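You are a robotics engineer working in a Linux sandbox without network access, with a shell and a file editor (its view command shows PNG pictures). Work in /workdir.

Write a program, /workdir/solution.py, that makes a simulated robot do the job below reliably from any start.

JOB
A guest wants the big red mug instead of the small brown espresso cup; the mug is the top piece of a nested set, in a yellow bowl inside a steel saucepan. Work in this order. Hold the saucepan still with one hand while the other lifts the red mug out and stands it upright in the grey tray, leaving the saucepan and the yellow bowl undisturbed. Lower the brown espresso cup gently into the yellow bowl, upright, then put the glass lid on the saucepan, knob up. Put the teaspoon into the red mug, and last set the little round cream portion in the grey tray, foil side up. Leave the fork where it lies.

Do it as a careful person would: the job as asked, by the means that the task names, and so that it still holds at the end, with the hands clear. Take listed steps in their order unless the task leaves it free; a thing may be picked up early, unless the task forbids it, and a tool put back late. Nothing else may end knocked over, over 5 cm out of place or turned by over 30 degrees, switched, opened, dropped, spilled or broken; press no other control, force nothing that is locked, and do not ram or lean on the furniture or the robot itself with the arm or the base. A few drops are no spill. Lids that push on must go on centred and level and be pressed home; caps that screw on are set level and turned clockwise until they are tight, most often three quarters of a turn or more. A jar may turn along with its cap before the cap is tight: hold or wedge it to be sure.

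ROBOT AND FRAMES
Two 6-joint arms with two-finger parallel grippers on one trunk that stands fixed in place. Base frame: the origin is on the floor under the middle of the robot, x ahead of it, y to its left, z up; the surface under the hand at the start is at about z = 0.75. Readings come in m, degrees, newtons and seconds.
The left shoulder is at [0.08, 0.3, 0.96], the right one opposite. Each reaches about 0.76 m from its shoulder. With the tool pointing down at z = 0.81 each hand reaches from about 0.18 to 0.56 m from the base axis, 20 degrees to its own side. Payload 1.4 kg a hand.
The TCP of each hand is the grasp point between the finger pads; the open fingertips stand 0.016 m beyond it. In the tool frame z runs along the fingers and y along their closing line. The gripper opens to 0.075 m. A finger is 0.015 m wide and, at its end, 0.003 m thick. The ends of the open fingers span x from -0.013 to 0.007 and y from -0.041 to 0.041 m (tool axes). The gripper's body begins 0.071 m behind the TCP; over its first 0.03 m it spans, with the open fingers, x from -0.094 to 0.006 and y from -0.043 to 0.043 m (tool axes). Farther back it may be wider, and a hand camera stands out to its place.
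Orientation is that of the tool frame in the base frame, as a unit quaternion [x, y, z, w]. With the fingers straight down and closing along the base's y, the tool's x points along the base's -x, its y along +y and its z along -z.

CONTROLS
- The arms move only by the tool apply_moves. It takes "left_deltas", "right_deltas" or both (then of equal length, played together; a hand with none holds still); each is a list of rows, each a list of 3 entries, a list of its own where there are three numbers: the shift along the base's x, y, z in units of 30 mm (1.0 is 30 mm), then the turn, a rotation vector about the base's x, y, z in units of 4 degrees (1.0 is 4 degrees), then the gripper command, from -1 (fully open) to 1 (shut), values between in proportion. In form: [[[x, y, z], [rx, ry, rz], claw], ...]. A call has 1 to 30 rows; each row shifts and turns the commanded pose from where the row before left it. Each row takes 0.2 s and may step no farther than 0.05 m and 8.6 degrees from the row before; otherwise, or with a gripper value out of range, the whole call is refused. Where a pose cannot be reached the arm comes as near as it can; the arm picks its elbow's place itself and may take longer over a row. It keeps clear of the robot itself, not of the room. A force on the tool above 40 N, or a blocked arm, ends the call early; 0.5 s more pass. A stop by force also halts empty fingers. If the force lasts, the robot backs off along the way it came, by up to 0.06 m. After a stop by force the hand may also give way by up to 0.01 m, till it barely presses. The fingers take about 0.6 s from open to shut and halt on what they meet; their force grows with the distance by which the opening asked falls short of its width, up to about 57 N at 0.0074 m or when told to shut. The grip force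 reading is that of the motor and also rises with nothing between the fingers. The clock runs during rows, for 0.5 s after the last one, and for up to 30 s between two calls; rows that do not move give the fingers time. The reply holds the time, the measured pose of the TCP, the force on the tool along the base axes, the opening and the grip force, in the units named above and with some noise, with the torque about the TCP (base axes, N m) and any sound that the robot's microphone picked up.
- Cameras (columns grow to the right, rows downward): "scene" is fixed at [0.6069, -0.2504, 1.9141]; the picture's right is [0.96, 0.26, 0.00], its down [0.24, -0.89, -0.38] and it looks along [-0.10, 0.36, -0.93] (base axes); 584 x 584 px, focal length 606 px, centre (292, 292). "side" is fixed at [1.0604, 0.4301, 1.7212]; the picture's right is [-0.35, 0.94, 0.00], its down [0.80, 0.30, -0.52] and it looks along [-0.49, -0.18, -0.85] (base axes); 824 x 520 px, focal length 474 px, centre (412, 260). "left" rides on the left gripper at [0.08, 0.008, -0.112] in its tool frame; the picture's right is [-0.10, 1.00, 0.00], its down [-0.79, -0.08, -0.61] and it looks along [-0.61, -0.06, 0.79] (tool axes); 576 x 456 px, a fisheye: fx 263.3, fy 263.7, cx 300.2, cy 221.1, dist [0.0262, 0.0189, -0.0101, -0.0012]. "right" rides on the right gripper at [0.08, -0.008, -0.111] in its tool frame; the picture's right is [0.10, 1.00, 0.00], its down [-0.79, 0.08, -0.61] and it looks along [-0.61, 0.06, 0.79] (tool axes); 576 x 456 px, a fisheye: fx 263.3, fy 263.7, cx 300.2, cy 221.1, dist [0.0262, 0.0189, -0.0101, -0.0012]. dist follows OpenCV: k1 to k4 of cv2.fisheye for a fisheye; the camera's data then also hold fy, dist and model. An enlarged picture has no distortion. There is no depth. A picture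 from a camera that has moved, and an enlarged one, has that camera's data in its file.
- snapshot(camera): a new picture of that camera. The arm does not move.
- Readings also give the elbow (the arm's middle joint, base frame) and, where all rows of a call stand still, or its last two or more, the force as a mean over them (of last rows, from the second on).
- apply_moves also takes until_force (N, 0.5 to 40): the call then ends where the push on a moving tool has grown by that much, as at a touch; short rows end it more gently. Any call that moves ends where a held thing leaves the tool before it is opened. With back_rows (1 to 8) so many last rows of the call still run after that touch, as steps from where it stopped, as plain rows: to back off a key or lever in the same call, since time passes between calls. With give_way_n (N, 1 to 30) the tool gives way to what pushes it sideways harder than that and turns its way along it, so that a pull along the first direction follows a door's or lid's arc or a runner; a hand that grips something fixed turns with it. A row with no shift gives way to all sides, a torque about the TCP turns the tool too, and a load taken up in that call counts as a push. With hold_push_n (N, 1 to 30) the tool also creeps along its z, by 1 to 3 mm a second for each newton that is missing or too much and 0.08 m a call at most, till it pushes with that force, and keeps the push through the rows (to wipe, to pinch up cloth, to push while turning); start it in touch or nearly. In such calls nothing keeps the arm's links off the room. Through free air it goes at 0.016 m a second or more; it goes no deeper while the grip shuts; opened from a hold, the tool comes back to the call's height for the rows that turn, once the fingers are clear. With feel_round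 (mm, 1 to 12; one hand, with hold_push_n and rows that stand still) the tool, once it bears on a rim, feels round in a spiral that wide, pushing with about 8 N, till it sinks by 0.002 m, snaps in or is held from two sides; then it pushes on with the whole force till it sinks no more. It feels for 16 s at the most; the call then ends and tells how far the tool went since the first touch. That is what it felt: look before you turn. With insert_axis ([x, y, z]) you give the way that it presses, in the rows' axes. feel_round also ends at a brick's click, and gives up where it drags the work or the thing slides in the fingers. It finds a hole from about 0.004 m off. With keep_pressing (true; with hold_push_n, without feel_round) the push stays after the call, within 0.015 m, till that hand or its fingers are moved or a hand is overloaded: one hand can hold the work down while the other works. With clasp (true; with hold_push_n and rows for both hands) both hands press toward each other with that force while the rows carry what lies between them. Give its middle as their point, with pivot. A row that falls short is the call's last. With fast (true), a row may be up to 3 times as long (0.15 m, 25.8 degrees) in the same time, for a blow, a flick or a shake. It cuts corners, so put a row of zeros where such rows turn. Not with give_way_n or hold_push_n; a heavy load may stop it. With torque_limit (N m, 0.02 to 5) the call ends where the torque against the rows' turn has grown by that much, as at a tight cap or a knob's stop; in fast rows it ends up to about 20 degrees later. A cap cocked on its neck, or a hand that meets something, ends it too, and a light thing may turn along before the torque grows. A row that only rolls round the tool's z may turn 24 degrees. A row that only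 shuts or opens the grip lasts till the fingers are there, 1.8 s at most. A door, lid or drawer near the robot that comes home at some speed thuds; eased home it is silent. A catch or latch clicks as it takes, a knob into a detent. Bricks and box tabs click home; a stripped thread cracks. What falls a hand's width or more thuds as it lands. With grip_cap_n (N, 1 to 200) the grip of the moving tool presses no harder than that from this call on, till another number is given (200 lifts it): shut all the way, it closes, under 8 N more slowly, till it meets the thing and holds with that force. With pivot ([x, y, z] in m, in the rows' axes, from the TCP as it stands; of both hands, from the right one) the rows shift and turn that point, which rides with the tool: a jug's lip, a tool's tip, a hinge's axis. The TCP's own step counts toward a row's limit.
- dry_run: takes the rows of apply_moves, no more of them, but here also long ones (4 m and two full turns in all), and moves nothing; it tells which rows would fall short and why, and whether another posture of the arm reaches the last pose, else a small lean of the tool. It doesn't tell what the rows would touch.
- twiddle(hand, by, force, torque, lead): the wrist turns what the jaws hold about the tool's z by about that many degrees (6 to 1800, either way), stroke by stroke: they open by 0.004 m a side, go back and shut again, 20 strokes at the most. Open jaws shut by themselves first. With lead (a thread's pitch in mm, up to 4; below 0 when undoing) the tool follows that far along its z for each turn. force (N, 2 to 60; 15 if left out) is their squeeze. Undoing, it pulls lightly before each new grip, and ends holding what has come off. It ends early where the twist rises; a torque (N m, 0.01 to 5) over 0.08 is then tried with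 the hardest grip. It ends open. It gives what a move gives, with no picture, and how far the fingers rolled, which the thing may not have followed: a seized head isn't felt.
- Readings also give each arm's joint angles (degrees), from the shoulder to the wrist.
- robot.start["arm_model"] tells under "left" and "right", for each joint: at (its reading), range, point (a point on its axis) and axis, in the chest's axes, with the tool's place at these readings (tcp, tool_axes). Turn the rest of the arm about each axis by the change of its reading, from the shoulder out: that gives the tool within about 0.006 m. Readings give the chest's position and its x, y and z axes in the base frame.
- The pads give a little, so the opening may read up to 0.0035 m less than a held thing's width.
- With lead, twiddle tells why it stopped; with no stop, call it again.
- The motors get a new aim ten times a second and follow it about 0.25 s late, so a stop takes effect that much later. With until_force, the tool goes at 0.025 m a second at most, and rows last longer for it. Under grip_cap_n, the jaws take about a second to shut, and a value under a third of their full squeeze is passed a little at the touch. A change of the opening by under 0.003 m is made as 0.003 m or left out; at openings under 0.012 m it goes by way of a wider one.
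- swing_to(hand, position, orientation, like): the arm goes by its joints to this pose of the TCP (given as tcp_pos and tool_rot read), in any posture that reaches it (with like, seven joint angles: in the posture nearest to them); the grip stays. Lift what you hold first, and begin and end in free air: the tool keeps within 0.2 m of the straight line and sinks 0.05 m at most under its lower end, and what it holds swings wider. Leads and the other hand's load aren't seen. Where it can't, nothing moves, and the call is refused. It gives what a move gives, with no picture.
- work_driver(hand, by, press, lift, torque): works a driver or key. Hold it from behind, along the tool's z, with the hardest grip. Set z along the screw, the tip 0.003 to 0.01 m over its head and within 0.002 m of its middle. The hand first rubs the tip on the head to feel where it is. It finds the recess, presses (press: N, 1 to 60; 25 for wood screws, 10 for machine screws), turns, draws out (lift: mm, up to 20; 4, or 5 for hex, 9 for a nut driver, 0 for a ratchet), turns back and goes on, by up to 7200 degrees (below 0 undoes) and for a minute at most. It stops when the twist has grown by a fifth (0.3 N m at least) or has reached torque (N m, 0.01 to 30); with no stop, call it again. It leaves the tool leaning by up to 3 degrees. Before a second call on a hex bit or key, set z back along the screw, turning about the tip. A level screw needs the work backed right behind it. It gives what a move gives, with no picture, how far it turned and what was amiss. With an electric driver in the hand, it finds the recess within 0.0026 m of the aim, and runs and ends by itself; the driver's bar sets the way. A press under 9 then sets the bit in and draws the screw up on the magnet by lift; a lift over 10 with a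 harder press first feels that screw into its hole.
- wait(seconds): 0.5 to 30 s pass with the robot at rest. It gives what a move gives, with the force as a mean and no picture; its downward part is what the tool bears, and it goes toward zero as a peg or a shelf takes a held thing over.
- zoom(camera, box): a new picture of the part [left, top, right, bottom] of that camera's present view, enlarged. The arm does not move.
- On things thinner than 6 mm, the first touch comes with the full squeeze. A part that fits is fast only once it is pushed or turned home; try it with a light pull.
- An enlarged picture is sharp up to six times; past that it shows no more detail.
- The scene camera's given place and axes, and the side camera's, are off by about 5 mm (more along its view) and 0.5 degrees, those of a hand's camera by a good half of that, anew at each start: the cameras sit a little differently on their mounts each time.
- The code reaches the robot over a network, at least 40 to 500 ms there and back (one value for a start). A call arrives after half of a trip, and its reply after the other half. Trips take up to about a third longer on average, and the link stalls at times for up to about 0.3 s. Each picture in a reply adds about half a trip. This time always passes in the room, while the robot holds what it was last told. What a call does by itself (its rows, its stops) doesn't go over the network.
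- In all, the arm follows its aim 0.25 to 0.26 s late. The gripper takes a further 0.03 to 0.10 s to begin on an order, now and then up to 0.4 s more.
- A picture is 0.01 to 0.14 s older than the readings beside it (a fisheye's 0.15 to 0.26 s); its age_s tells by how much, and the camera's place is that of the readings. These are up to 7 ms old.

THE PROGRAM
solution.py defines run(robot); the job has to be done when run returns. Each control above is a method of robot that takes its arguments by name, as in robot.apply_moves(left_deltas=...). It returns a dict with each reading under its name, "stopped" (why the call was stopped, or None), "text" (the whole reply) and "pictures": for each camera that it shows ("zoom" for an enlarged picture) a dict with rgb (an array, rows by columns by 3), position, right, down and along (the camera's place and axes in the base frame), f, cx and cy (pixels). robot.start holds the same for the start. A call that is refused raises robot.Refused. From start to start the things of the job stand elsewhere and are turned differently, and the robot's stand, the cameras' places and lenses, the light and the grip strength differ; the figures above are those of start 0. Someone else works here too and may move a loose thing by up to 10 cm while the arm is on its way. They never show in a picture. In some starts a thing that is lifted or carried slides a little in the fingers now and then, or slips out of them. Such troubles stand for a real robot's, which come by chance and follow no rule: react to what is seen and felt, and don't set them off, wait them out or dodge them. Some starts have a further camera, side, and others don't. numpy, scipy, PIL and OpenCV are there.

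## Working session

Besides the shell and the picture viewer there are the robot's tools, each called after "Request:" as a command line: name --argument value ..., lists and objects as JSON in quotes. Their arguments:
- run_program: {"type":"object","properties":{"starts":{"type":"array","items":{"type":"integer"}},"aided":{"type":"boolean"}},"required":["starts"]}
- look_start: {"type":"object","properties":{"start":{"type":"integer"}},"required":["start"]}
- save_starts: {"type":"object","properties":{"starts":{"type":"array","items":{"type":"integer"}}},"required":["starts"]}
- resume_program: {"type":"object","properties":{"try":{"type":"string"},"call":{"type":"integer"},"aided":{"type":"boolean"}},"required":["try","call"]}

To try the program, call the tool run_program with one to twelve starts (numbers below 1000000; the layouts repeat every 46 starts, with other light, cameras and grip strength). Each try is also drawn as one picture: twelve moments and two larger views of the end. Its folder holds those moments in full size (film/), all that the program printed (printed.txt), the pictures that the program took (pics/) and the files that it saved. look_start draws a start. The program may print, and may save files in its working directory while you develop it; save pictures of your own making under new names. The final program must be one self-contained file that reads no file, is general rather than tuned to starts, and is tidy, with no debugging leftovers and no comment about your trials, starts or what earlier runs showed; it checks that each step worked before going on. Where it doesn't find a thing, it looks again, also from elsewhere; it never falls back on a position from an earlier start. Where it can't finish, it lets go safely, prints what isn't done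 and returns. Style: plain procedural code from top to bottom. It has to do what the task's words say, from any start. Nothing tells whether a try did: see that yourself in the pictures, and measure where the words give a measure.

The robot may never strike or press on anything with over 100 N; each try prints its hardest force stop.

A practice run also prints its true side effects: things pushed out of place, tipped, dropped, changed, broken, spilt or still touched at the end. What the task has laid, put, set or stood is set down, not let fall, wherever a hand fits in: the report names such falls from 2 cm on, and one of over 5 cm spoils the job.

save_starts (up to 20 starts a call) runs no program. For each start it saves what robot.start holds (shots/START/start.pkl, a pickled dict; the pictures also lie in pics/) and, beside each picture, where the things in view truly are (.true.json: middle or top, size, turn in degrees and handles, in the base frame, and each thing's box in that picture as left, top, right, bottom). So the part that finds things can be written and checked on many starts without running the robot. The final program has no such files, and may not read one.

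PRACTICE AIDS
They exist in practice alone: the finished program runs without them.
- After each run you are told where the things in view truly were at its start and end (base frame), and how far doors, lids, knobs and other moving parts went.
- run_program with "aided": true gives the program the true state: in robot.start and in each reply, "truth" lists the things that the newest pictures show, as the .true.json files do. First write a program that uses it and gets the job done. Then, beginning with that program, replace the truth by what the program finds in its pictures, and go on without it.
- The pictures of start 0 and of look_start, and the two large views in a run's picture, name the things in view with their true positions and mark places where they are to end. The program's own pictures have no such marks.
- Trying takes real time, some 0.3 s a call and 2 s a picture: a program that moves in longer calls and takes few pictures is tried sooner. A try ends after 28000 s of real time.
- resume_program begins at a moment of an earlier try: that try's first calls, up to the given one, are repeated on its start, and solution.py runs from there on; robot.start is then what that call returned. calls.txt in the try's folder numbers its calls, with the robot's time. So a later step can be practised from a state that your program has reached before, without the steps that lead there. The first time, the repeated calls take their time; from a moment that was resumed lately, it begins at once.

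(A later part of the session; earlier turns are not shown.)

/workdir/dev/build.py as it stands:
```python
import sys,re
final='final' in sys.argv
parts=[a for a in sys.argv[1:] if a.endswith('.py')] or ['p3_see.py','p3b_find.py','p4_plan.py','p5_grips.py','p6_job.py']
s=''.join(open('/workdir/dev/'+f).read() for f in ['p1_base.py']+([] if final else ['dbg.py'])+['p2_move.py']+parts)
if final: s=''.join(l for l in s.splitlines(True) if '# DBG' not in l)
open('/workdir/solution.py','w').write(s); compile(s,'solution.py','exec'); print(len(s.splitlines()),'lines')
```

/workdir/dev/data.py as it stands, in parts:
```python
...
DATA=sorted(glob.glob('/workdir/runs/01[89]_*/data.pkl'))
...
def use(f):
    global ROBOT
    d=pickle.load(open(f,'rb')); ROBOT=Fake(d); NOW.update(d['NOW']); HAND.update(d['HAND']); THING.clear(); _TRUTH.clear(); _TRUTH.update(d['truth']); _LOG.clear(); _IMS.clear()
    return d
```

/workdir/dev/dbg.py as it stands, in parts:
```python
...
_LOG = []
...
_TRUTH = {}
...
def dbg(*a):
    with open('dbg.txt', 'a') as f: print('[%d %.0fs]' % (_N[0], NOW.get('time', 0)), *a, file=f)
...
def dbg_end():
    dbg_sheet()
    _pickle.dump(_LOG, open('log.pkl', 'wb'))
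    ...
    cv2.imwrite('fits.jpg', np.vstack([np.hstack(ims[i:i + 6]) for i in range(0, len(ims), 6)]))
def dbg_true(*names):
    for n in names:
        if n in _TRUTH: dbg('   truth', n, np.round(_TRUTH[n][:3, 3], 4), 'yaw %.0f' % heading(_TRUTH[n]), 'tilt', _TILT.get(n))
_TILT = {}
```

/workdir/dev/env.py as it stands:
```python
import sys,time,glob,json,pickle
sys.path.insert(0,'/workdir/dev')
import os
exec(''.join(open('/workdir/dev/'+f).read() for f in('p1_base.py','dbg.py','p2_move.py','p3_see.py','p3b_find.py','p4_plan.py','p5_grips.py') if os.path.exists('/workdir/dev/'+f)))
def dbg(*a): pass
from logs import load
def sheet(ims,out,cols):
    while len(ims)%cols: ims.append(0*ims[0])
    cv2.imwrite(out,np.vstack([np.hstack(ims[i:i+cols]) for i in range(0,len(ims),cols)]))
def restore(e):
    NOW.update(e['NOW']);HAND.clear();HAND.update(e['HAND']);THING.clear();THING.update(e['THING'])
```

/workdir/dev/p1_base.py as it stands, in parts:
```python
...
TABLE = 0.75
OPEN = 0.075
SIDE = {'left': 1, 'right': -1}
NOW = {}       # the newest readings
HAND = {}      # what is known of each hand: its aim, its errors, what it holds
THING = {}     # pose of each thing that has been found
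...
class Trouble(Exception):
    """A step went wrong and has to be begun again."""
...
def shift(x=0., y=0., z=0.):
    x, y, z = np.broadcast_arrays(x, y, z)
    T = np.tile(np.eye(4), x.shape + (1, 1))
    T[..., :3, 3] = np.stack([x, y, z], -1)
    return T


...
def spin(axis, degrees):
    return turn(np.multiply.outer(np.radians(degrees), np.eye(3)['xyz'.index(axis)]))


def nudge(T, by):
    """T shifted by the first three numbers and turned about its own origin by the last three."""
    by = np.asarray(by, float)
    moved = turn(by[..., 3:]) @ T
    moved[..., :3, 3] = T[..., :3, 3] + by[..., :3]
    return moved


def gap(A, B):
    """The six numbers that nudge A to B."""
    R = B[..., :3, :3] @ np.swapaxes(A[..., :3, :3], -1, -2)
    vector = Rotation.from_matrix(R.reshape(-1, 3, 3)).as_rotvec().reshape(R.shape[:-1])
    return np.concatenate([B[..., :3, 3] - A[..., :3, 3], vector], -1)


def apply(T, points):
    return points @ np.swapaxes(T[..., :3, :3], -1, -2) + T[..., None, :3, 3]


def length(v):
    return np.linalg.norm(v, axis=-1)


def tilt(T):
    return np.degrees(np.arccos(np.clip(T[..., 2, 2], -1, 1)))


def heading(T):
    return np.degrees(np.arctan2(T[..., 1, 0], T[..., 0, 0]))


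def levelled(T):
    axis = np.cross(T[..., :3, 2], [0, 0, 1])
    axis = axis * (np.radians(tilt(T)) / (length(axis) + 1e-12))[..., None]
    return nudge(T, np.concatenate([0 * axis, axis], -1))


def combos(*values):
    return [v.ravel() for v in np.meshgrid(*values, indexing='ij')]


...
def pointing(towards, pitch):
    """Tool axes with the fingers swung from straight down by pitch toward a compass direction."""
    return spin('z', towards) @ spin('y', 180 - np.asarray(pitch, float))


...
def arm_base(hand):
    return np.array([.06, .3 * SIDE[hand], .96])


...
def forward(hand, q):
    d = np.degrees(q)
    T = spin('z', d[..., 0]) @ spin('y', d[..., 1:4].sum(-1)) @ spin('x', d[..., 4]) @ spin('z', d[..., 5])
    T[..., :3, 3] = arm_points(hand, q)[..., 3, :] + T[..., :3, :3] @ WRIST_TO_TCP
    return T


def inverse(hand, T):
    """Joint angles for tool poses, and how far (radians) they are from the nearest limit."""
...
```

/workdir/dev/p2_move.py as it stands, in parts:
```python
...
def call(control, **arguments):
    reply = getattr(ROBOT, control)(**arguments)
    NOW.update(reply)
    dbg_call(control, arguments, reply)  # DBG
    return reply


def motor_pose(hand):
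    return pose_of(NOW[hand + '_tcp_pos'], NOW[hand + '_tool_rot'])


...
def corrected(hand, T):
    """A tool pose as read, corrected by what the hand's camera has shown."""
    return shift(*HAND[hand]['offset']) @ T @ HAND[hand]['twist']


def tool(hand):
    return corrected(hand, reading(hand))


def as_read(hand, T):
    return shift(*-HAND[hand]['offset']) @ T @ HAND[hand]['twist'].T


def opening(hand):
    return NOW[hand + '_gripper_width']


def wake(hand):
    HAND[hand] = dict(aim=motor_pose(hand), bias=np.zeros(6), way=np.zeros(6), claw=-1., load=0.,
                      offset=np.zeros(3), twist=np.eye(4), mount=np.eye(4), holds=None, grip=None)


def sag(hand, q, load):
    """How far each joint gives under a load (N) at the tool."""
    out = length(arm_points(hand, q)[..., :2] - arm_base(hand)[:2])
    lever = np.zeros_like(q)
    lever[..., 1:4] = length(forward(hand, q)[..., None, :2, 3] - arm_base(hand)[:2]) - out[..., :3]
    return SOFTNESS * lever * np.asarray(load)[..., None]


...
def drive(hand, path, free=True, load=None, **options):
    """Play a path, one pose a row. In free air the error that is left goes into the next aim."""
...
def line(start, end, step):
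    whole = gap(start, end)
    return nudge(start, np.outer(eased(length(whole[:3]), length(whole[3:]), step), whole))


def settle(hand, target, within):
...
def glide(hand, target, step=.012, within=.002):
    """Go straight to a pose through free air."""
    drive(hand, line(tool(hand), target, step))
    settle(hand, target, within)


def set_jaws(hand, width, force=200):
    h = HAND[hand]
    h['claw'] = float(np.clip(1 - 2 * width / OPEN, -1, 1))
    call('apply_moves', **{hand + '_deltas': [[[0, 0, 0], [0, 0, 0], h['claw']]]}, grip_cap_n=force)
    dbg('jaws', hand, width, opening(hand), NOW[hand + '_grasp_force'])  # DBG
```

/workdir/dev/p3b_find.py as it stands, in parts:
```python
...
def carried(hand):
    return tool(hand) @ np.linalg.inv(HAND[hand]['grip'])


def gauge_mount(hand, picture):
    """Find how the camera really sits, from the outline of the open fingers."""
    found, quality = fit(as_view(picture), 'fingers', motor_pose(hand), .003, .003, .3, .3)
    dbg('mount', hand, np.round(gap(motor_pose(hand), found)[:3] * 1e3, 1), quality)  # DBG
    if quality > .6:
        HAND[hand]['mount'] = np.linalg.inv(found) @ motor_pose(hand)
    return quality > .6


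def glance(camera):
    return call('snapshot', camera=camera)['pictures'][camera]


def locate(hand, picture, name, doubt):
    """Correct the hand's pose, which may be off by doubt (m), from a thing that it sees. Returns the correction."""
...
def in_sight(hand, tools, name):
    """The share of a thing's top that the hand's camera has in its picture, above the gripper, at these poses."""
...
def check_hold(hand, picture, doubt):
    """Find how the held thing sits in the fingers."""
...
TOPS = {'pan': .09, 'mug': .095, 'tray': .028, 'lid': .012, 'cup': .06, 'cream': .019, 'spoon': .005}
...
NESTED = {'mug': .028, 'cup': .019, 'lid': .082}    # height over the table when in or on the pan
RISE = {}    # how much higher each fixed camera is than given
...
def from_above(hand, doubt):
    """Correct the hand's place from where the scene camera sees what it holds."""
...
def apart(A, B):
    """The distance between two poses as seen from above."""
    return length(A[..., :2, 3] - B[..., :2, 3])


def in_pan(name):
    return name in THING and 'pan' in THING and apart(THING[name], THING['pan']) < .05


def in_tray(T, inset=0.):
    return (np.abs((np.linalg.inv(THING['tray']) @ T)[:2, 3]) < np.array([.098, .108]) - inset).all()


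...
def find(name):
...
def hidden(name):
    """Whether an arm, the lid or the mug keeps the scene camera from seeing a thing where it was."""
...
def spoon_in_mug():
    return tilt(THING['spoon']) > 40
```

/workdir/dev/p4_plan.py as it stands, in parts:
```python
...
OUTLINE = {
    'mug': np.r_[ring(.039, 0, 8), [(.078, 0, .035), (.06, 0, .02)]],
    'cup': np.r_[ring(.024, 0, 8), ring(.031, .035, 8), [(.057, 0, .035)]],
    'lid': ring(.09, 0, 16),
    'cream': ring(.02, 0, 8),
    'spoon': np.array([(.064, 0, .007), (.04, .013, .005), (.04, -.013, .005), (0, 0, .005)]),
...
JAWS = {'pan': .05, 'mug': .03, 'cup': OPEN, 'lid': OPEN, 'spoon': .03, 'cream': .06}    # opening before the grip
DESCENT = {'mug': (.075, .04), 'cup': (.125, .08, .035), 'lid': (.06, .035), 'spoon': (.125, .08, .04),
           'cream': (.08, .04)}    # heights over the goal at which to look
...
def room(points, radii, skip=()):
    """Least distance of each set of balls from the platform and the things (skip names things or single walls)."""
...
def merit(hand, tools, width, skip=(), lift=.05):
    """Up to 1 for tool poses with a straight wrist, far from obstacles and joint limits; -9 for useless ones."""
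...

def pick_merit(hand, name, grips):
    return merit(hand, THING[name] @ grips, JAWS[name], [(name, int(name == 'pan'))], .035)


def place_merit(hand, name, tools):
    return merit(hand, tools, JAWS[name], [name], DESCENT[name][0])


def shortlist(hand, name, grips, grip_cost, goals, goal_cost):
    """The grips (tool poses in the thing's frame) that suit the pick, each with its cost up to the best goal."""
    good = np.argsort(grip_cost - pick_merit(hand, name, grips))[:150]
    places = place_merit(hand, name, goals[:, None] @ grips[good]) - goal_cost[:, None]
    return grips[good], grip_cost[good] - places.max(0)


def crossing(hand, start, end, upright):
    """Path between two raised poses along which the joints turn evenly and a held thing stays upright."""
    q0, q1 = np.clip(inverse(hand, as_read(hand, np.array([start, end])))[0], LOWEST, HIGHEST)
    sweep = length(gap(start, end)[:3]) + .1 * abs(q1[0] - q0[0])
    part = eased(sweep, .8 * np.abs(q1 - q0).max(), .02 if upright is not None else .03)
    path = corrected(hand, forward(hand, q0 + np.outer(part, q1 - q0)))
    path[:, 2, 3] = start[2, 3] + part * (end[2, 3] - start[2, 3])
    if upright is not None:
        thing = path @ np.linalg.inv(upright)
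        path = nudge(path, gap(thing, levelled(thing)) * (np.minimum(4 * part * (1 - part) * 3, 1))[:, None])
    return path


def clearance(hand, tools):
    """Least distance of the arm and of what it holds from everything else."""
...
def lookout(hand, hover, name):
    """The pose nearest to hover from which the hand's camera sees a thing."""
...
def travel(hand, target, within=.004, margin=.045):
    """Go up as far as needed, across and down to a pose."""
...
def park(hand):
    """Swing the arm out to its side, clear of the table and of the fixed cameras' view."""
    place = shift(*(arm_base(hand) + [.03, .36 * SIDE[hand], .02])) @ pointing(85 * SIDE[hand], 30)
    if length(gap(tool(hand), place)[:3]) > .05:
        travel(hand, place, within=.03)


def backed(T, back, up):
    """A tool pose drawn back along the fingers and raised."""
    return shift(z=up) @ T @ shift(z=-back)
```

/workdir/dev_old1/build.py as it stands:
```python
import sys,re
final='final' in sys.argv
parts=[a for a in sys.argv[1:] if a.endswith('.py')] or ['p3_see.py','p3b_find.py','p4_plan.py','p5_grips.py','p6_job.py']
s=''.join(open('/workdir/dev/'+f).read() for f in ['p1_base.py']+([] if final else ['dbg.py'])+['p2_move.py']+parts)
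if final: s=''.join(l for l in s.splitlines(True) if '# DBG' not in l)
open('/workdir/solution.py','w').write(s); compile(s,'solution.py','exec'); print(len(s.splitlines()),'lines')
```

```bash
cd /workdir; python3 - <<'E'
s=open('dev/p3b_find.py').read()
s=s.replace('''    if quality > .6:
        HAND[hand]['mount'] = np.linalg.inv(found) @ motor_pose(hand)
    return quality > .6
''','''    if quality > HAND[hand]['gauged']:
        HAND[hand].update(mount=np.linalg.inv(found) @ motor_pose(hand), gauged=quality)
''')
open('dev/p3b_find.py','w').write(s)
s=open('dev/p2_move.py').read()
s=s.replace("mount=np.eye(4), holds=None","mount=np.eye(4), gauged=.5, holds=None")
open('dev/p2_move.py','w').write(s)
s=open('dev/p4_plan.py').read()
a=s.index("def shortlist("); b=s.index("def crossing(")
s=s[:a]+'''def shortlist(hand, name, goals, goal_cost):
    """The grips that suit the pick best, each with its cost up to the best goal that it allows."""
    grips, grip_cost = GRIPS[name]
    good = np.argsort(grip_cost - pick_merit(hand, name, grips))[:150]
    places = place_merit(hand, name, goals[:, None] @ grips[good]) - goal_cost[:, None]
    return grips[good], grip_cost[good] - places.max(0)


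def choose(name, goals, goal_cost, hands=SIDE):
    """The merit of the best way to bring a thing to one of its goals, the hand for it, its grips and their costs."""
    options = []
    for hand in hands:
        grips, cost = shortlist(hand, name, goals, goal_cost)
        options.append(((pick_merit(hand, name, grips) - cost).max(), hand, grips, cost))
    dbg('choose', name, [(o[1], round(o[0], 2)) for o in options])  # DBG
    return max(options, key=lambda option: option[0])


'''+s[b:]
open('dev/p4_plan.py','w').write(s)
E
cat > dev/p5_grips.py <<'E'


# ---------------------------------------------------------------- grips and goals
# A grip is a tool pose in the thing's frame, a goal a pose of the thing. Each comes with a cost.

def pan_grips():
    """Across the handle's end, leaning back to leave room for the other arm."""
    along, pitch = combos([.225, .21, .195], np.arange(-10, 41, 5))
    return shift(along, 0, .087) @ pointing(180, pitch), (40 - pitch) / 100 + (.225 - along) * 5


def mug_grips():
    """Pinches of the wall, away from the handle."""
    around, side, pitch = combos(np.arange(40, 321, 10), [90, -90], np.arange(30, 73, 3))
    grips = spin('z', around) @ shift(.037, 0, .084) @ pointing(side, pitch)
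    return grips, ((pitch - 25) / 45) ** 2 + .2 * (np.abs(around - 180) > 120)


def cup_grips():
    """Across the body, with the handle clear of the jaws."""
    askew, flip, pitch = combos(np.arange(-50, 51, 10), [0, 180], np.arange(5, 51, 5))
    return shift(z=.046) @ pointing(askew + flip, pitch), np.abs(pitch - 20) / 100 + (askew / 90) ** 2


def lid_grips():
    towards, pitch, short = combos(np.arange(0, 360, 5), np.arange(30, 71, 2), [0, .004, .008])
    return shift(z=.052) @ pointing(towards, pitch) @ shift(.003, 0, -short), np.abs(pitch - 40) / 200 + 40 * short


def spoon_grips():
    """Near the handle's end, with the fingertips on the table."""
    towards, pitch = combos([0, 180], np.arange(-45, 46, 5))
    return shift(-.048, 0, 0) @ pointing(towards, pitch) @ shift(.003, 0, -.016), np.abs(pitch) / 100


def cream_grips():
    towards, pitch = combos(np.arange(0, 360, 10), np.arange(-50, 51, 5))
    return shift(z=.003) @ pointing(towards, pitch) @ shift(.003, 0, -.016), np.abs(pitch - 10) / 100


GRIPS = dict(pan=pan_grips(), mug=mug_grips(), cup=cup_grips(), lid=lid_grips(), spoon=spoon_grips(), cream=cream_grips())


def band_touches(hand):
    """Poses with the shut fingertips on the near side of the lid's steel band, in the lid's frame."""
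    inward = np.linalg.inv(THING['lid']) @ [*arm_base(hand), 1]
    near = np.degrees(np.arctan2(inward[1], inward[0]))
    pitch, roll = combos(np.arange(20, 71, 3), np.arange(-60, 61, 15))
    touches = spin('z', near) @ shift(.085, 0, .014) @ pointing(180, pitch) @ spin('z', roll) @ shift(z=-.016)
    return touches, pitch / 100 + np.abs(roll) / 200


def free_spots(name, spots, margin):
    space = room(apply(spots, OUTLINE[name]), 0, [name])
    return spots[space > min(margin, space.max() - 1e-6)], np.exp(-space[space > min(margin, space.max() - 1e-6)] / .015)


def table_spots(name):
    x, y, yaw = combos(np.arange(.32, .6, .05), np.arange(-.3, .51, .08), np.arange(0, 360, 20))
    spots = shift(x, y, TABLE) @ spin('z', yaw)
    return free_spots(name, spots[(apart(spots, THING['tray']) > .16) & (apart(spots, THING['pan']) > .1)], .04)


def tray_spots(name, inset):
    x, y, yaw = combos(np.linspace(-1, 1, 5), np.linspace(-1, 1, 5), np.arange(0, 360, 15))
    return free_spots(name, THING['tray'] @ shift(x * (.098 - inset), y * (.108 - inset), .003) @ spin('z', yaw), .012)


def goals_of(name):
    yaws = spin('z', np.arange(0, 360, 10))
    if name == 'mug':    # rather within easy reach of the hand that will bring the spoon
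        spots, cost = tray_spots('mug', .065)
        nearer = arm_base('left' if THING['spoon'][1, 3] > 0 else 'right')
        return spots, cost + 5 * np.maximum(0, length(spots[:, :2, 3] - nearer[:2]) - .55)
    if name == 'cup':    # off the middle, to leave room for its handle
        return THING['pan'] @ yaws @ shift(-.003, 0, NESTED['cup']), np.zeros(len(yaws))
    if name == 'lid':
        return THING['pan'] @ yaws @ shift(z=NESTED['lid']), np.zeros(len(yaws))
    if name == 'cream':
        return tray_spots('cream', .04)
    towards, lean, roll = combos(np.arange(0, 360, 15), [0, 10, 20], np.arange(0, 360, 30))
    axis = THING['mug'] @ shift(z=.052) @ spin('z', towards) @ spin('y', 90 + lean)
    return axis @ shift(-.018, 0, 0) @ spin('x', roll) @ shift(z=-.005), (20 - lean) / 200


def spoon_stops(hand):
    """Places on the table from which the spoon can be taken so that it goes into the mug bowl first."""
    spots, cost = table_spots('spoon')
    grips, grip_cost = shortlist(hand, 'spoon', *goals_of('spoon'))
    onward = merit(hand, spots[:, None] @ grips, JAWS['spoon'], ['spoon']) - grip_cost
    return spots, cost - onward.max(1) + apart(spots, THING['spoon'])
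E
cat > dev/p6_job.py <<'E'


# ---------------------------------------------------------------- taking and setting down

SQUEEZE = {'pan': 25, 'mug': 200, 'cup': 25, 'lid': 200, 'spoon': 200, 'cream': 6}    # N; 200 is the full grip
HELD = {'pan': (.012, .032), 'mug': (.002, .014), 'cup': (.052, .068), 'lid': (.03, .045), 'spoon': (.004, .018),
        'cream': (.025, .045)}    # opening while the thing is held
WEIGHT = {'mug': 3., 'cup': 1., 'lid': 3., 'spoon': .2, 'cream': .1}


def holding(hand, name):
    return HELD[name][0] < opening(hand) < HELD[name][1]


def best_grip(hand, name, grips, cost, width):
    value = pick_merit(hand, name, grips, width) - cost
    dbg('grip', hand, name, 'value %.2f' % value.max(), np.degrees(inverse(hand, as_read(hand, THING[name] @ grips[value.argmax()]))[0]).round())  # DBG
    if value.max() < -5:
        raise Trouble('the %s hand has no way to the %s' % (hand, name))
    return THING[name] @ grips[value.argmax()]


def reach_for(hand, name, grips, cost, width):
    """Bring the fingers, opened to width, to the best of the grips, looking again at each stage of the way."""
    first = best_grip(hand, name, grips, cost, width)
    set_jaws(hand, OPEN)
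    travel(hand, backed(first, .07, .045))
    picture = glance(hand)
    if HAND[hand]['gauged'] < .75:
        gauge_mount(hand, picture)
    locate(hand, picture, name, .014)
    set_jaws(hand, width)
    change = length(gap(first, THING[name] @ grips)[:, 3:])
    target = best_grip(hand, name, grips, cost + .4 * change + 9 * (change > .7), width)
    if length(gap(first, target)[3:]) > .1:
        glide(hand, backed(target, .06, .03))
        locate(hand, glance(hand), name, .007)
    for back, up in ((.035, .025), (.012, .014), (0, 0)):
        glide(hand, backed(target, back, up), .008)
        if locate(hand, glance(hand), name, .004) > .012:
            raise Trouble('the %s has moved' % name)
    settle(hand, target, .0015)


def take(hand, name, grips, cost):
    reach_for(hand, name, grips, cost, JAWS[name])
    set_jaws(hand, 0, SQUEEZE[name])
    if not holding(hand, name):
        raise Trouble('the %s is not between the fingers' % name)
    HAND[hand].update(holds=name, grip=np.linalg.inv(THING[name]) @ tool(hand))


def lift(hand):
    """Take up the weight, go straight up, and then level the thing on the way out."""
    name, start = HAND[hand]['holds'], tool(hand)
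    drive(hand, line(start, shift(z=.012) @ start, .004), load=WEIGHT[name])
    drive(hand, line(tool(hand), shift(z=.04) @ start, .006))
    if name == 'mug':
        upright = gap(THING[name], levelled(THING[name]))
        inward = arm_base(hand)[:2] - start[:2, 3]
        glide(hand, nudge(start, np.r_[.025 * inward, .1, upright[3:]]), .008, .005)
    if not holding(hand, name):
        raise Trouble('the %s has slipped out' % name)
    check_hold(hand, glance(hand), .004)


def touch_down(hand, target):
    """Lower what the hand holds, then let the arm bear less and less of it until it sinks no more."""
    drive(hand, line(tool(hand), target, .004), free=False)
    q = inverse(hand, as_read(hand, target))[0]
    unit = sag(hand, q, 1.) / (forward(hand, q) - forward(hand, q + sag(hand, q, 1.)))[2, 3]
    for depth in np.arange(.004, .04, .004):
        aim = corrected(hand, forward(hand, q + unit * depth))
        drive(hand, aim[None], free=False)
        if tool(hand)[2, 3] - aim[2, 3] > .005 + .0012 * HAND[hand]['load']:
            dbg('touched', 'early %.1f' % ((tool(hand) - target)[2, 3] * 1e3))  # DBG
            return
    raise Trouble('nothing is under the %s' % HAND[hand]['holds'])


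def let_go(hand):
    h = HAND[hand]
    name = h['holds']
    if name != 'pan':
        THING[name] = carried(hand)
        h.update(way=np.zeros(6), bias=np.zeros(6), load=0.)
        drive(hand, tool(hand)[None], free=False)
    set_jaws(hand, JAWS[name])
    h.update(holds=None, grip=None)
    drive(hand, line(tool(hand), backed(tool(hand), .012, .014), .005))
    drive(hand, line(tool(hand), backed(tool(hand), .03, .04), .012))


def seat_lid(hand, goal):
    """Set the lid down, and lift and shift it until the scene camera shows it centred."""
    h = HAND[hand]
    for _ in range(4):
        bias = h['bias'].copy()
        touch_down(hand, goal @ h['grip'])
        h['offset'][2] += goal[2, 3] + .002 - carried(hand)[2, 3]
        from_above(hand, .003)
        dbg('lid off', np.round(gap(goal, carried(hand))[:3] * 1e3, 1))  # DBG
        dbg_true('lid', 'pan')  # DBG
        if apart(goal, carried(hand)) < .003:
            return
        h['bias'] = bias
        glide(hand, shift(z=.02) @ goal @ h['grip'], .005, .0015)
    touch_down(hand, goal @ h['grip'])


def put(hand, goals, cost, mark):
    """Carry what the hand holds to the best of the goals and set it down, guided by the sight of mark."""
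    h = HAND[hand]
    name = h['holds']
    value = place_merit(hand, name, goals @ h['grip']) - cost
    goal = goals[value.argmax()]
    dbg('put', name, 'value %.2f' % value.max(), goal[:3, 3], np.degrees(inverse(hand, goal @ h['grip'])[0]).round())  # DBG
    if value.max() < -5:
        raise Trouble('no place for the %s is within reach' % name)
    for stage, height in enumerate(DESCENT[name] if mark else [.05]):
        hover = shift(z=height) @ goal @ h['grip']
        if stage:
            glide(hand, hover, .008)
        else:
            travel(hand, lookout(hand, hover, mark) if mark == 'mug' else hover)
        picture = glance(hand)
        check_hold(hand, picture, .003)
        if mark and (not stage or in_sight(hand, tool(hand), mark) > .25):
            locate(hand, picture, mark, .005 if stage else .014)
        if mark == 'mug' and not stage:
            travel(hand, shift(z=height) @ goal @ h['grip'], margin=.02)
    if name in ('mug', 'lid'):
        from_above(hand, .006)
    glide(hand, shift(z=.02 if name == 'lid' else .012) @ goal @ h['grip'], .006, .0015)
    if mark == 'mug':
        drive(hand, line(tool(hand), goal @ h['grip'], .004), free=False)
    elif mark and name == 'lid':
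        seat_lid(hand, goal)
    else:
        touch_down(hand, goal @ h['grip'])
    let_go(hand)


def draw_lid_near(hand):
    """Press the fingertips on the lid's band and slide the lid toward the arm."""
    inward = (arm_base(hand) - THING['lid'][:3, 3]) * [1, 1, 0]
    slide = shift(*.04 * inward / length(inward))
    reach_for(hand, 'lid', *band_touches(hand), 0.)
    start = tool(hand)
    drive(hand, np.array([start] * 5), free=False, load=-6.)
    drive(hand, line(start, slide @ start, .005), free=False)
    drive(hand, np.array([tool(hand)] * 4), free=False, load=0.)
    THING['lid'] = slide @ THING['lid']
    drive(hand, line(tool(hand), backed(tool(hand), .02, .04), .008))


# ---------------------------------------------------------------- the job

STEPS = {'mug': 'stand the red mug in the tray', 'cup': 'lower the espresso cup into the yellow bowl',
         'lid': 'put the lid on the saucepan', 'spoon': 'put the teaspoon into the mug',
         'cream': 'set the cream portion in the tray'}
MARKS = {'mug': 'tray', 'cup': 'pan', 'lid': 'pan', 'spoon': 'mug', 'cream': 'tray'}


def holder(name):
    return next((hand for hand in SIDE if HAND[hand]['holds'] == name), None)


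def survey():
    """Take the arms out of the way and find everything that can be seen."""
    for hand in SIDE:
        if HAND[hand]['holds'] != 'pan':
            park(hand)
    for name in TOPS:
        if not holder(name) and not hidden(name):
            find(name)


def in_place(name):
    if name not in THING or holder(name):
        return False
    if name == 'lid':
        return apart(THING['lid'], THING['pan']) < .0045 and tilt(THING['lid']) < 2.5
    if name == 'spoon':
        return spoon_in_mug()
    return in_pan(name) if name == 'cup' else in_tray(THING[name], .02)


def work_on(name):
    """Do the step for one thing, or what has to come before it."""
    goals, mark, hand = goals_of(name), MARKS[name], holder(name)
    if not hand:
        hands = list(SIDE)
        if name == 'mug':
            hands.sort(key=lambda hand: length(arm_base(hand) - THING['tray'][:3, 3]))
            if in_pan('mug') and not holder('pan'):
                take(hands[1], 'pan', *GRIPS['pan'])
        value, hand, grips, cost = choose(name, *goals, [hand for hand in hands if not HAND[hand]['holds']])
        if name == 'lid' and value < .5 and not in_pan('lid'):
            return draw_lid_near(min(hands, key=lambda hand: length(arm_base(hand) - THING['lid'][:3, 3])))
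        if name == 'spoon' and value < .5:
            hand = min(hands, key=lambda hand: length(arm_base(hand) - THING['spoon'][:3, 3]))
            goals, mark = spoon_stops(hand), None
            value, hand, grips, cost = choose(name, *goals, [hand])
        take(hand, name, grips, cost)
        lift(hand)
    put(hand, *goals, mark)
    if holder('pan'):
        let_go(holder('pan'))


def recover(hand):
    """After trouble: open fingers that have lost their hold, get up and away, and forget the last corrections."""
    h = HAND[hand]
    call('wait', seconds=.5)
    if h['holds'] and not holding(hand, h['holds']):
        h.update(holds=None, grip=None)
    if h['holds'] == 'pan':
        return
    h['load'] = WEIGHT.get(h['holds'], 0.)
    if not h['holds'] and h['claw'] > .9:
        set_jaws(hand, min(OPEN, opening(hand) + .025))
    if clearance(hand, tool(hand)[None])[0] < .04:
        drive(hand, line(tool(hand), backed(tool(hand), .02, .04), .008), free=False)
    h.update(offset=np.zeros(3), twist=np.eye(4))


def attempt(action, *arguments):
    """Whether an action went through without trouble."""
    try:
        action(*arguments)
    except (Trouble, ROBOT.Refused) as trouble:
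        print('Trouble:', trouble)
        dbg('TROUBLE', trouble)  # DBG
        return False
    return True


def run(robot):
    global ROBOT
    ROBOT = robot
    NOW.update(robot.start)
    for hand in SIDE:
        wake(hand)
        gauge_mount(hand, robot.start['pictures'][hand])
    tries = dict.fromkeys(STEPS, 0)
    try:  # DBG
      for _ in range(24):  # DBG
        fine = attempt(survey)
        dbg_true(*TOPS)  # DBG
        to_do = [name for name in STEPS if not in_place(name)]
        if (fine and not to_do) or (to_do and tries[to_do[0]] == 4):
            break
        if to_do:
            tries[to_do[0]] += 1
            dbg('=====', to_do[0])  # DBG
        if not (fine and attempt(work_on, to_do[0])):
            for hand in SIDE:
                attempt(recover, hand)
    finally:  # DBG
        dbg_end()  # DBG
    for name in STEPS:
        if not in_place(name):
            print('Not done:', STEPS[name])
E
python3 - <<'E'
s=open('/workdir/dev/p4_plan.py').read()
s=s.replace('''def pick_merit(hand, name, grips):
    return merit(hand, THING[name] @ grips, JAWS[name], [(name, int(name == 'pan'))], .035)''','''def pick_merit(hand, name, grips, width):
    skip = (name, int(name == 'pan')) if width else name
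    return merit(hand, THING[name] @ grips, width, [skip], .035)''')
s=s.replace("pick_merit(hand, name, grips))","pick_merit(hand, name, grips, JAWS[name]))").replace("(pick_merit(hand, name, grips) - cost)","(pick_merit(hand, name, grips, JAWS[name]) - cost)")
open('/workdir/dev/p4_plan.py','w').write(s)
s=open('/workdir/dev/dbg.py').read()
s=s.replace('''def dbg_true(*names):
    for n in names:
        if n in _TRUTH: dbg('   truth', n, np.round(_TRUTH[n][:3, 3], 4), 'yaw %.0f' % heading(_TRUTH[n]), 'tilt', _TILT.get(n))''','''_SHOWN = {}
def dbg_true(*names):
    o = ''
    for n in names:
        if n in _TRUTH and (n not in _SHOWN or np.abs(_SHOWN[n] - _TRUTH[n]).max() > .0008):
            if n in _SHOWN: o += ' | %s %s y%.0f t%s' % (n, np.round(_TRUTH[n][:3, 3], 4), heading(_TRUTH[n]), _TILT.get(n))
            _SHOWN[n] = _TRUTH[n].copy()
    if o: dbg('truth', o)''')
open('/workdir/dev/dbg.py','w').write(s)
E
cat > dev/show.sh <<'E'
#!/bin/bash
for d in "$@"; do echo $d; grep -v ' drive \|travel\|jaws . *[a-z]* 0\.0[3567]\|mount\|LOOK s [a-z]* doubt 0.008 q \(0.[6-9]\|1\)' $d/dbg.txt | sed 's/offset.*#/#/; s/doubt //; s/  */ /g; s/np.float64//g; s/ [0-9]*s\]/]/' | cut -c1-150; done
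E
cat > /tmp/b5.py <<'E'
exec(open('/workdir/dev/env.py').read()); exec(open('/workdir/dev/data.py').read()); exec(open('/workdir/dev/p6_job.py').read())
for f in DATA[int(sys.argv[1])::2]:
    d=use(f); RISE.clear(); o=f.split('start')[1][:3]; t0=time.time()
    for n in TOPS:
        k=len(_LOG)
        try: find(n)
        except Trouble: o+=' | %s LOST'%n; continue
        qs=[e['quality'] for e in _LOG[k:] if e['kind']=='look']
        g=gap(d['truth'][n],THING[n])
        o+=' |%s %s %.0f,%.0f'%(n[:2],'/'.join('%.2f'%q for q in qs[n=='pan':]),g[0]*1e3,g[1]*1e3)
        if n=='lid': o+=' t%.1f'%tilt(THING[n])
    o+=' rise %.0f %.0fs'%(RISE['scene']*1e3,time.time()-t0); t0=time.time()
    v,h,g,c=choose('mug',*goals_of('mug'),['right']); G,cg=goals_of('mug'); b=(pick_merit(h,'mug',g,.03)-c).argmax()
    THING['mug']=G[(place_merit(h,'mug',G@g[b])-cg).argmax()]; o+=' || %.1f'%v
    for n in('cup','lid','spoon','cream'):
        v,h,g,c=choose(n,*goals_of(n)); o+=' %s%.1f'%(h[0],v)
        if n=='cup': THING[n]=goals_of(n)[0][0]
        if n=='lid':
            if v<.5: t,ct=band_touches('left'); o+='(drag %.1f)'%(pick_merit('left','lid',t,0.)-ct).max()
            THING[n]=goals_of(n)[0][0]
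        if n=='spoon' and v<.5: o+='(relay %.1f)'%choose(n,*spoon_stops('left'),['left'])[0]
    print(o.replace('0.','.'),'%.0fs'%(time.time()-t0),flush=True)
E
export OMP_NUM_THREADS=1; python3 /tmp/b5.py 0 > /tmp/o0 2>&1 & python3 /tmp/b5.py 1 > /tmp/o1 2>&1; wait; cat /tmp/o0 /tmp/o1
```

```text
460 |pa .96 -6,-2 |mu .80 -7,-2 |tr .96 -5,-3 |li .82 -6,1 t.5 |cu .94 -7,1 |cr .32/.76 -7,-4 |sp .81 -10,0 rise 8 13s || 1.6 l1.7 l1.2 l1.8 r.8 1s
462 |pa .97 8,-6 |mu .73 7,-6 |tr .95 8,-9 |li .87 7,-5 t.6 |cu .94 8,-5 |cr .88 7,-7 |sp .80 8,-6 rise -13 12s || .6 l1.6 l1.7 l1.7 r1.1 1s
464 |pa .96 4,1 |mu .71 3,1 |tr .76 9,-2 |li .78 3,3 t.6 |cu .94 2,1 |cr .24/.65 7,-3 |sp .74 2,-1 rise 1 13s || 1.2 l1.7 l1.5 l.8 r.9 1s
466 |pa .94 -1,-2 |mu .77 -2,-2 |tr .97 -3,-2 |li .91 1,-2 t.1 |cu .94 2,0 |cr .92 -3,1 |sp .90 -0,2 rise 5 10s || 1.3 l1.8 l1.2 l1.3 r.6 1s
468 |pa .96 -5,6 |mu .70 -6,6 |tr .98 -7,4 |li .71 -3,6 t.3 |cu .85 -5,8 |cr .90 -7,6 |sp .67 -6,9 rise 13 11s || 1.2 l1.8 l1.4 l.9 r1.1 1s
470 |pa .96 10,12 |mu .75 9,12 |tr .95 10,11 |li .75 11,15 t1.5 |cu .93 8,17 |cr .95 9,11 |sp .75 10,16 rise 0 11s || 1.0 l1.7 l1.7 l1.8 r1.1 1s
472 |pa .97 -3,0 |mu .74 -4,0 |tr .97 -3,-2 |li .90 -1,1 t.3 |cu .88 -1,1 |cr .18/.79 -4,0 |sp .76 -4,3 rise -8 12s || 1.4 l1.7 l1.7 l1.3 r1.1 1s
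479 |pa .97 -1,-1 |mu .72 -2,-1 |tr .84 -2,-4 |li .83 -1,-1 t.4 |cu .84 -0,-0 |cr .68 -3,-1 |sp .68 -3,0 rise 3 11s || 1.0 l1.9 l1.7 l-8.2(relay 3.2) r.7 2s
482 |pa .96 -2,2 |mu .76 -3,2 |tr .87 -0,-0 |li .86 -4,4 t.5 |cu .95 -3,3 |cr .90 -3,-0 |sp .82 -6,3 rise 4 11s || .9 l1.8 l1.7 l-8.2(relay 2.8) r1.1 2s
488 |pa .92 16,-3 |mu .62 15,-3 |tr .98 15,-6 |li .81 18,-3 t.7 |cu .95 17,-1 |cr .91 16,-4 |sp .84 17,-3 rise -5 11s || .4 l1.6 l1.7 l1.3 r.6 1s
493 |pa .95 -1,-10 |mu .82 -2,-10 |tr .84 0,-13 |li .82 -2,-8 t.4 |cu .86 -3,-8 |cr .88 -2,-13 |sp .68 -4,-11 rise 13 11s || 1.6 l1.8 l1.1 r-8.2(relay -6.3) r-8.9 2s
499 |pa .93 8,11 |mu .62 6,11 |tr .84 7,9 |li .80 9,11 t.4 |cu .97 8,12 |cr .89 7,11 |sp .66 7,12 rise -7 11s || 1.3 l1.8 l1.7 l-8.1(relay 3.4) r1.2 1s
461 |pa .97 12,-4 |mu .75 11,-4 |tr .86 15,-8 |li .87 9,-0 t.3 |cu .94 8,-3 |cr .81 12,-6 |sp .80 8,-5 rise 7 12s || .6 l1.5 l1.3 l1.7 l.7 1s
463 |pa .96 -3,-6 |mu .68 -4,-6 |tr .99 -5,-9 |li .74 -1,-10 t.2 |cu .93 -2,-6 |cr .95 -7,-6 |sp .75 -3,-5 rise 6 11s || 1.3 l1.6 l.7 l1.7 r1.1 1s
465 |pa .97 -11,1 |mu .81 -12,1 |tr .83 -15,-0 |li .77 -9,1 t.5 |cu .88 -10,3 |cr .93 -15,3 |sp .81 -11,6 rise -6 12s || .8 l1.8 l1.7 l1.8 r1.2 1s
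467 |pa .98 3,7 |mu .90 2,7 |tr .92 3,6 |li .83 5,8 t.3 |cu .91 4,9 |cr .94 2,7 |sp .85 3,8 rise 0 10s || 1.1 l1.8 l.8 l1.6 r1.1 1s
469 |pa .97 4,6 |mu .76 3,6 |tr .97 6,4 |li .78 5,8 t.5 |cu .91 4,7 |cr .81 4,5 |sp .73 2,7 rise 3 11s || .9 l1.8 l1.7 l1.8 r1.1 1s
471 |pa .98 4,-6 |mu .70 3,-6 |tr .97 5,-11 |li .74 6,-5 t1.0 |cu .93 2,-4 |cr .95 2,-8 |sp .84 3,-6 rise -2 12s || .6 l1.8 l1.2 l1.6 r1.1 1s
477 |pa .98 11,3 |mu .72 10,3 |tr .96 11,0 |li .72 12,5 t.8 |cu .94 9,6 |cr .92 10,2 |sp .80 9,5 rise -1 10s || 1.1 l1.8 l1.7 l-8.2(relay 2.7) r.9 2s
480 |pa .95 0,3 |mu .89 -1,3 |tr .78 2,1 |li .77 2,4 t.2 |cu .90 -1,4 |cr .92 1,2 |sp .66 -1,6 rise -0 11s || 1.6 l1.9 l1.2 l1.8 l1.2 1s
485 |pa .97 11,14 |mu .77 10,14 |tr .94 8,16 |li .82 15,16 t1.0 |cu .89 13,17 |cr .85 9,16 |sp .84 11,18 rise 5 11s || 1.0 l1.7 l-8.0(drag .2) l1.8 r1.1 1s
492 |pa .98 -9,-17 |mu .79 -10,-17 |tr .82 -12,-20 |li .92 -8,-19 t.5 |cu .94 -9,-16 |cr .88 -11,-17 |sp .85 -9,-16 rise -1 12s || 1.4 l1.9 l1.7 l-8.2(relay 2.3) r1.1 1s
496 |pa .96 -10,1 |mu .76 -11,1 |tr .97 -9,-2 |li .75 -11,3 t.1 |cu .88 -13,3 |cr .91 -12,-1 |sp .84 -16,4 rise 7 10s || .9 l1.8 l.9 l1.7 r.9 1s
503 |pa .97 2,12 |mu .78 1,12 |tr .95 5,9 |li .76 2,16 t1.1 |cu .92 -3,12 |cr .96 3,9 |sp .65 -2,12 rise 1 11s || 1.0 l1.8 l.8 l.6 r1.0 1s
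```

```bash
cd /workdir; python3 dev/build.py
```

```text
1355 lines
```

Request:
run_program --starts '[1,2]' --aided true

```text
start 1: the program ran to its end; ended at 493 s after 281 calls; force stops 0; side effects: saucepan lid is still touched; picture: runs/020_start1/film.png
truly, at the start (base frame, m): saucepan middle [0.517, 0.18, 0.799], turned 180.0 degrees; red mug middle [0.576, 0.18, 0.823], turned -180.0 degrees; spoon tray middle [0.465, -0.161, 0.764], turned 52.0 degrees; yellow bowl middle [0.594, 0.18, 0.785], turned -180.0 degrees; espresso cup middle [0.501, 0.39, 0.78], turned 77.0 degrees; saucepan lid middle [0.77, 0.391, 0.779], turned 178.0 degrees; teaspoon middle [0.304, 0.36, 0.755], turned -103.0 degrees; cream portion middle [0.465, 0.051, 0.759], turned 158.0 degrees; fork middle [0.8, -0.1, 0.756], turned -180.0 degrees
truly, at the end (base frame, m): saucepan middle [0.517, 0.18, 0.799], turned 180.0 degrees; red mug middle [0.444, -0.146, 0.802], turned 158.0 degrees; spoon tray middle [0.465, -0.161, 0.764], turned 52.0 degrees; yellow bowl middle [0.608, 0.18, 0.786], turned 166.0 degrees; espresso cup middle [0.62, 0.177, 0.797], turned -12.0 degrees; saucepan lid middle [0.1, 0.642, 0.947], turned -125.0 degrees; teaspoon middle [0.304, 0.36, 0.755], turned -103.0 degrees; cream portion middle [0.465, 0.051, 0.759], turned 158.0 degrees
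Trouble: the right hand does not see the mug where it was
Trouble: the left hand does not see the pan where it was
Trouble: the left hand does not see the pan where it was
Trouble: the left hand does not see the pan where it was
Not done: put the lid on the saucepan
Not done: put the teaspoon into the mug
Not done: set the cream portion in the tray

start 2: the program ran to its end; ended at 490 s after 223 calls; force stops 0; side effects: saucepan lid is still touched; picture: runs/020_start2/film.png
truly, at the start (base frame, m): saucepan middle [0.517, 0.13, 0.799], turned 180.0 degrees; red mug middle [0.576, 0.13, 0.823], turned -180.0 degrees; spoon tray middle [0.514, -0.22, 0.764], turned -5.0 degrees; yellow bowl middle [0.594, 0.13, 0.785], turned -180.0 degrees; espresso cup middle [0.448, 0.441, 0.78], turned -1.0 degrees; saucepan lid middle [0.661, 0.394, 0.779], turned 97.0 degrees; teaspoon middle [0.312, 0.439, 0.755], turned 139.0 degrees; cream portion middle [0.343, -0.058, 0.759], turned 58.0 degrees; fork middle [0.8, -0.15, 0.756], turned -180.0 degrees
truly, at the end (base frame, m): saucepan middle [0.516, 0.129, 0.799], turned -180.0 degrees; red mug middle [0.519, -0.194, 0.802], turned 161.0 degrees; spoon tray middle [0.514, -0.22, 0.764], turned -5.0 degrees; yellow bowl middle [0.606, 0.129, 0.785], turned -180.0 degrees; espresso cup middle [0.621, 0.127, 0.796], turned -21.0 degrees; saucepan lid middle [0.098, 0.641, 0.946], turned 171.0 degrees; teaspoon middle [0.312, 0.439, 0.755], turned 139.0 degrees; cream portion middle [0.343, -0.058, 0.759], turned 58.0 degrees
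Trouble: the left hand does not see the pan where it was
Trouble: the left hand does not see the pan where it was
Trouble: the left hand does not see the pan where it was
Trouble: the left hand does not see the pan where it was
Not done: put the lid on the saucepan
Not done: put the teaspoon into the mug
Not done: set the cream portion in the tray
```

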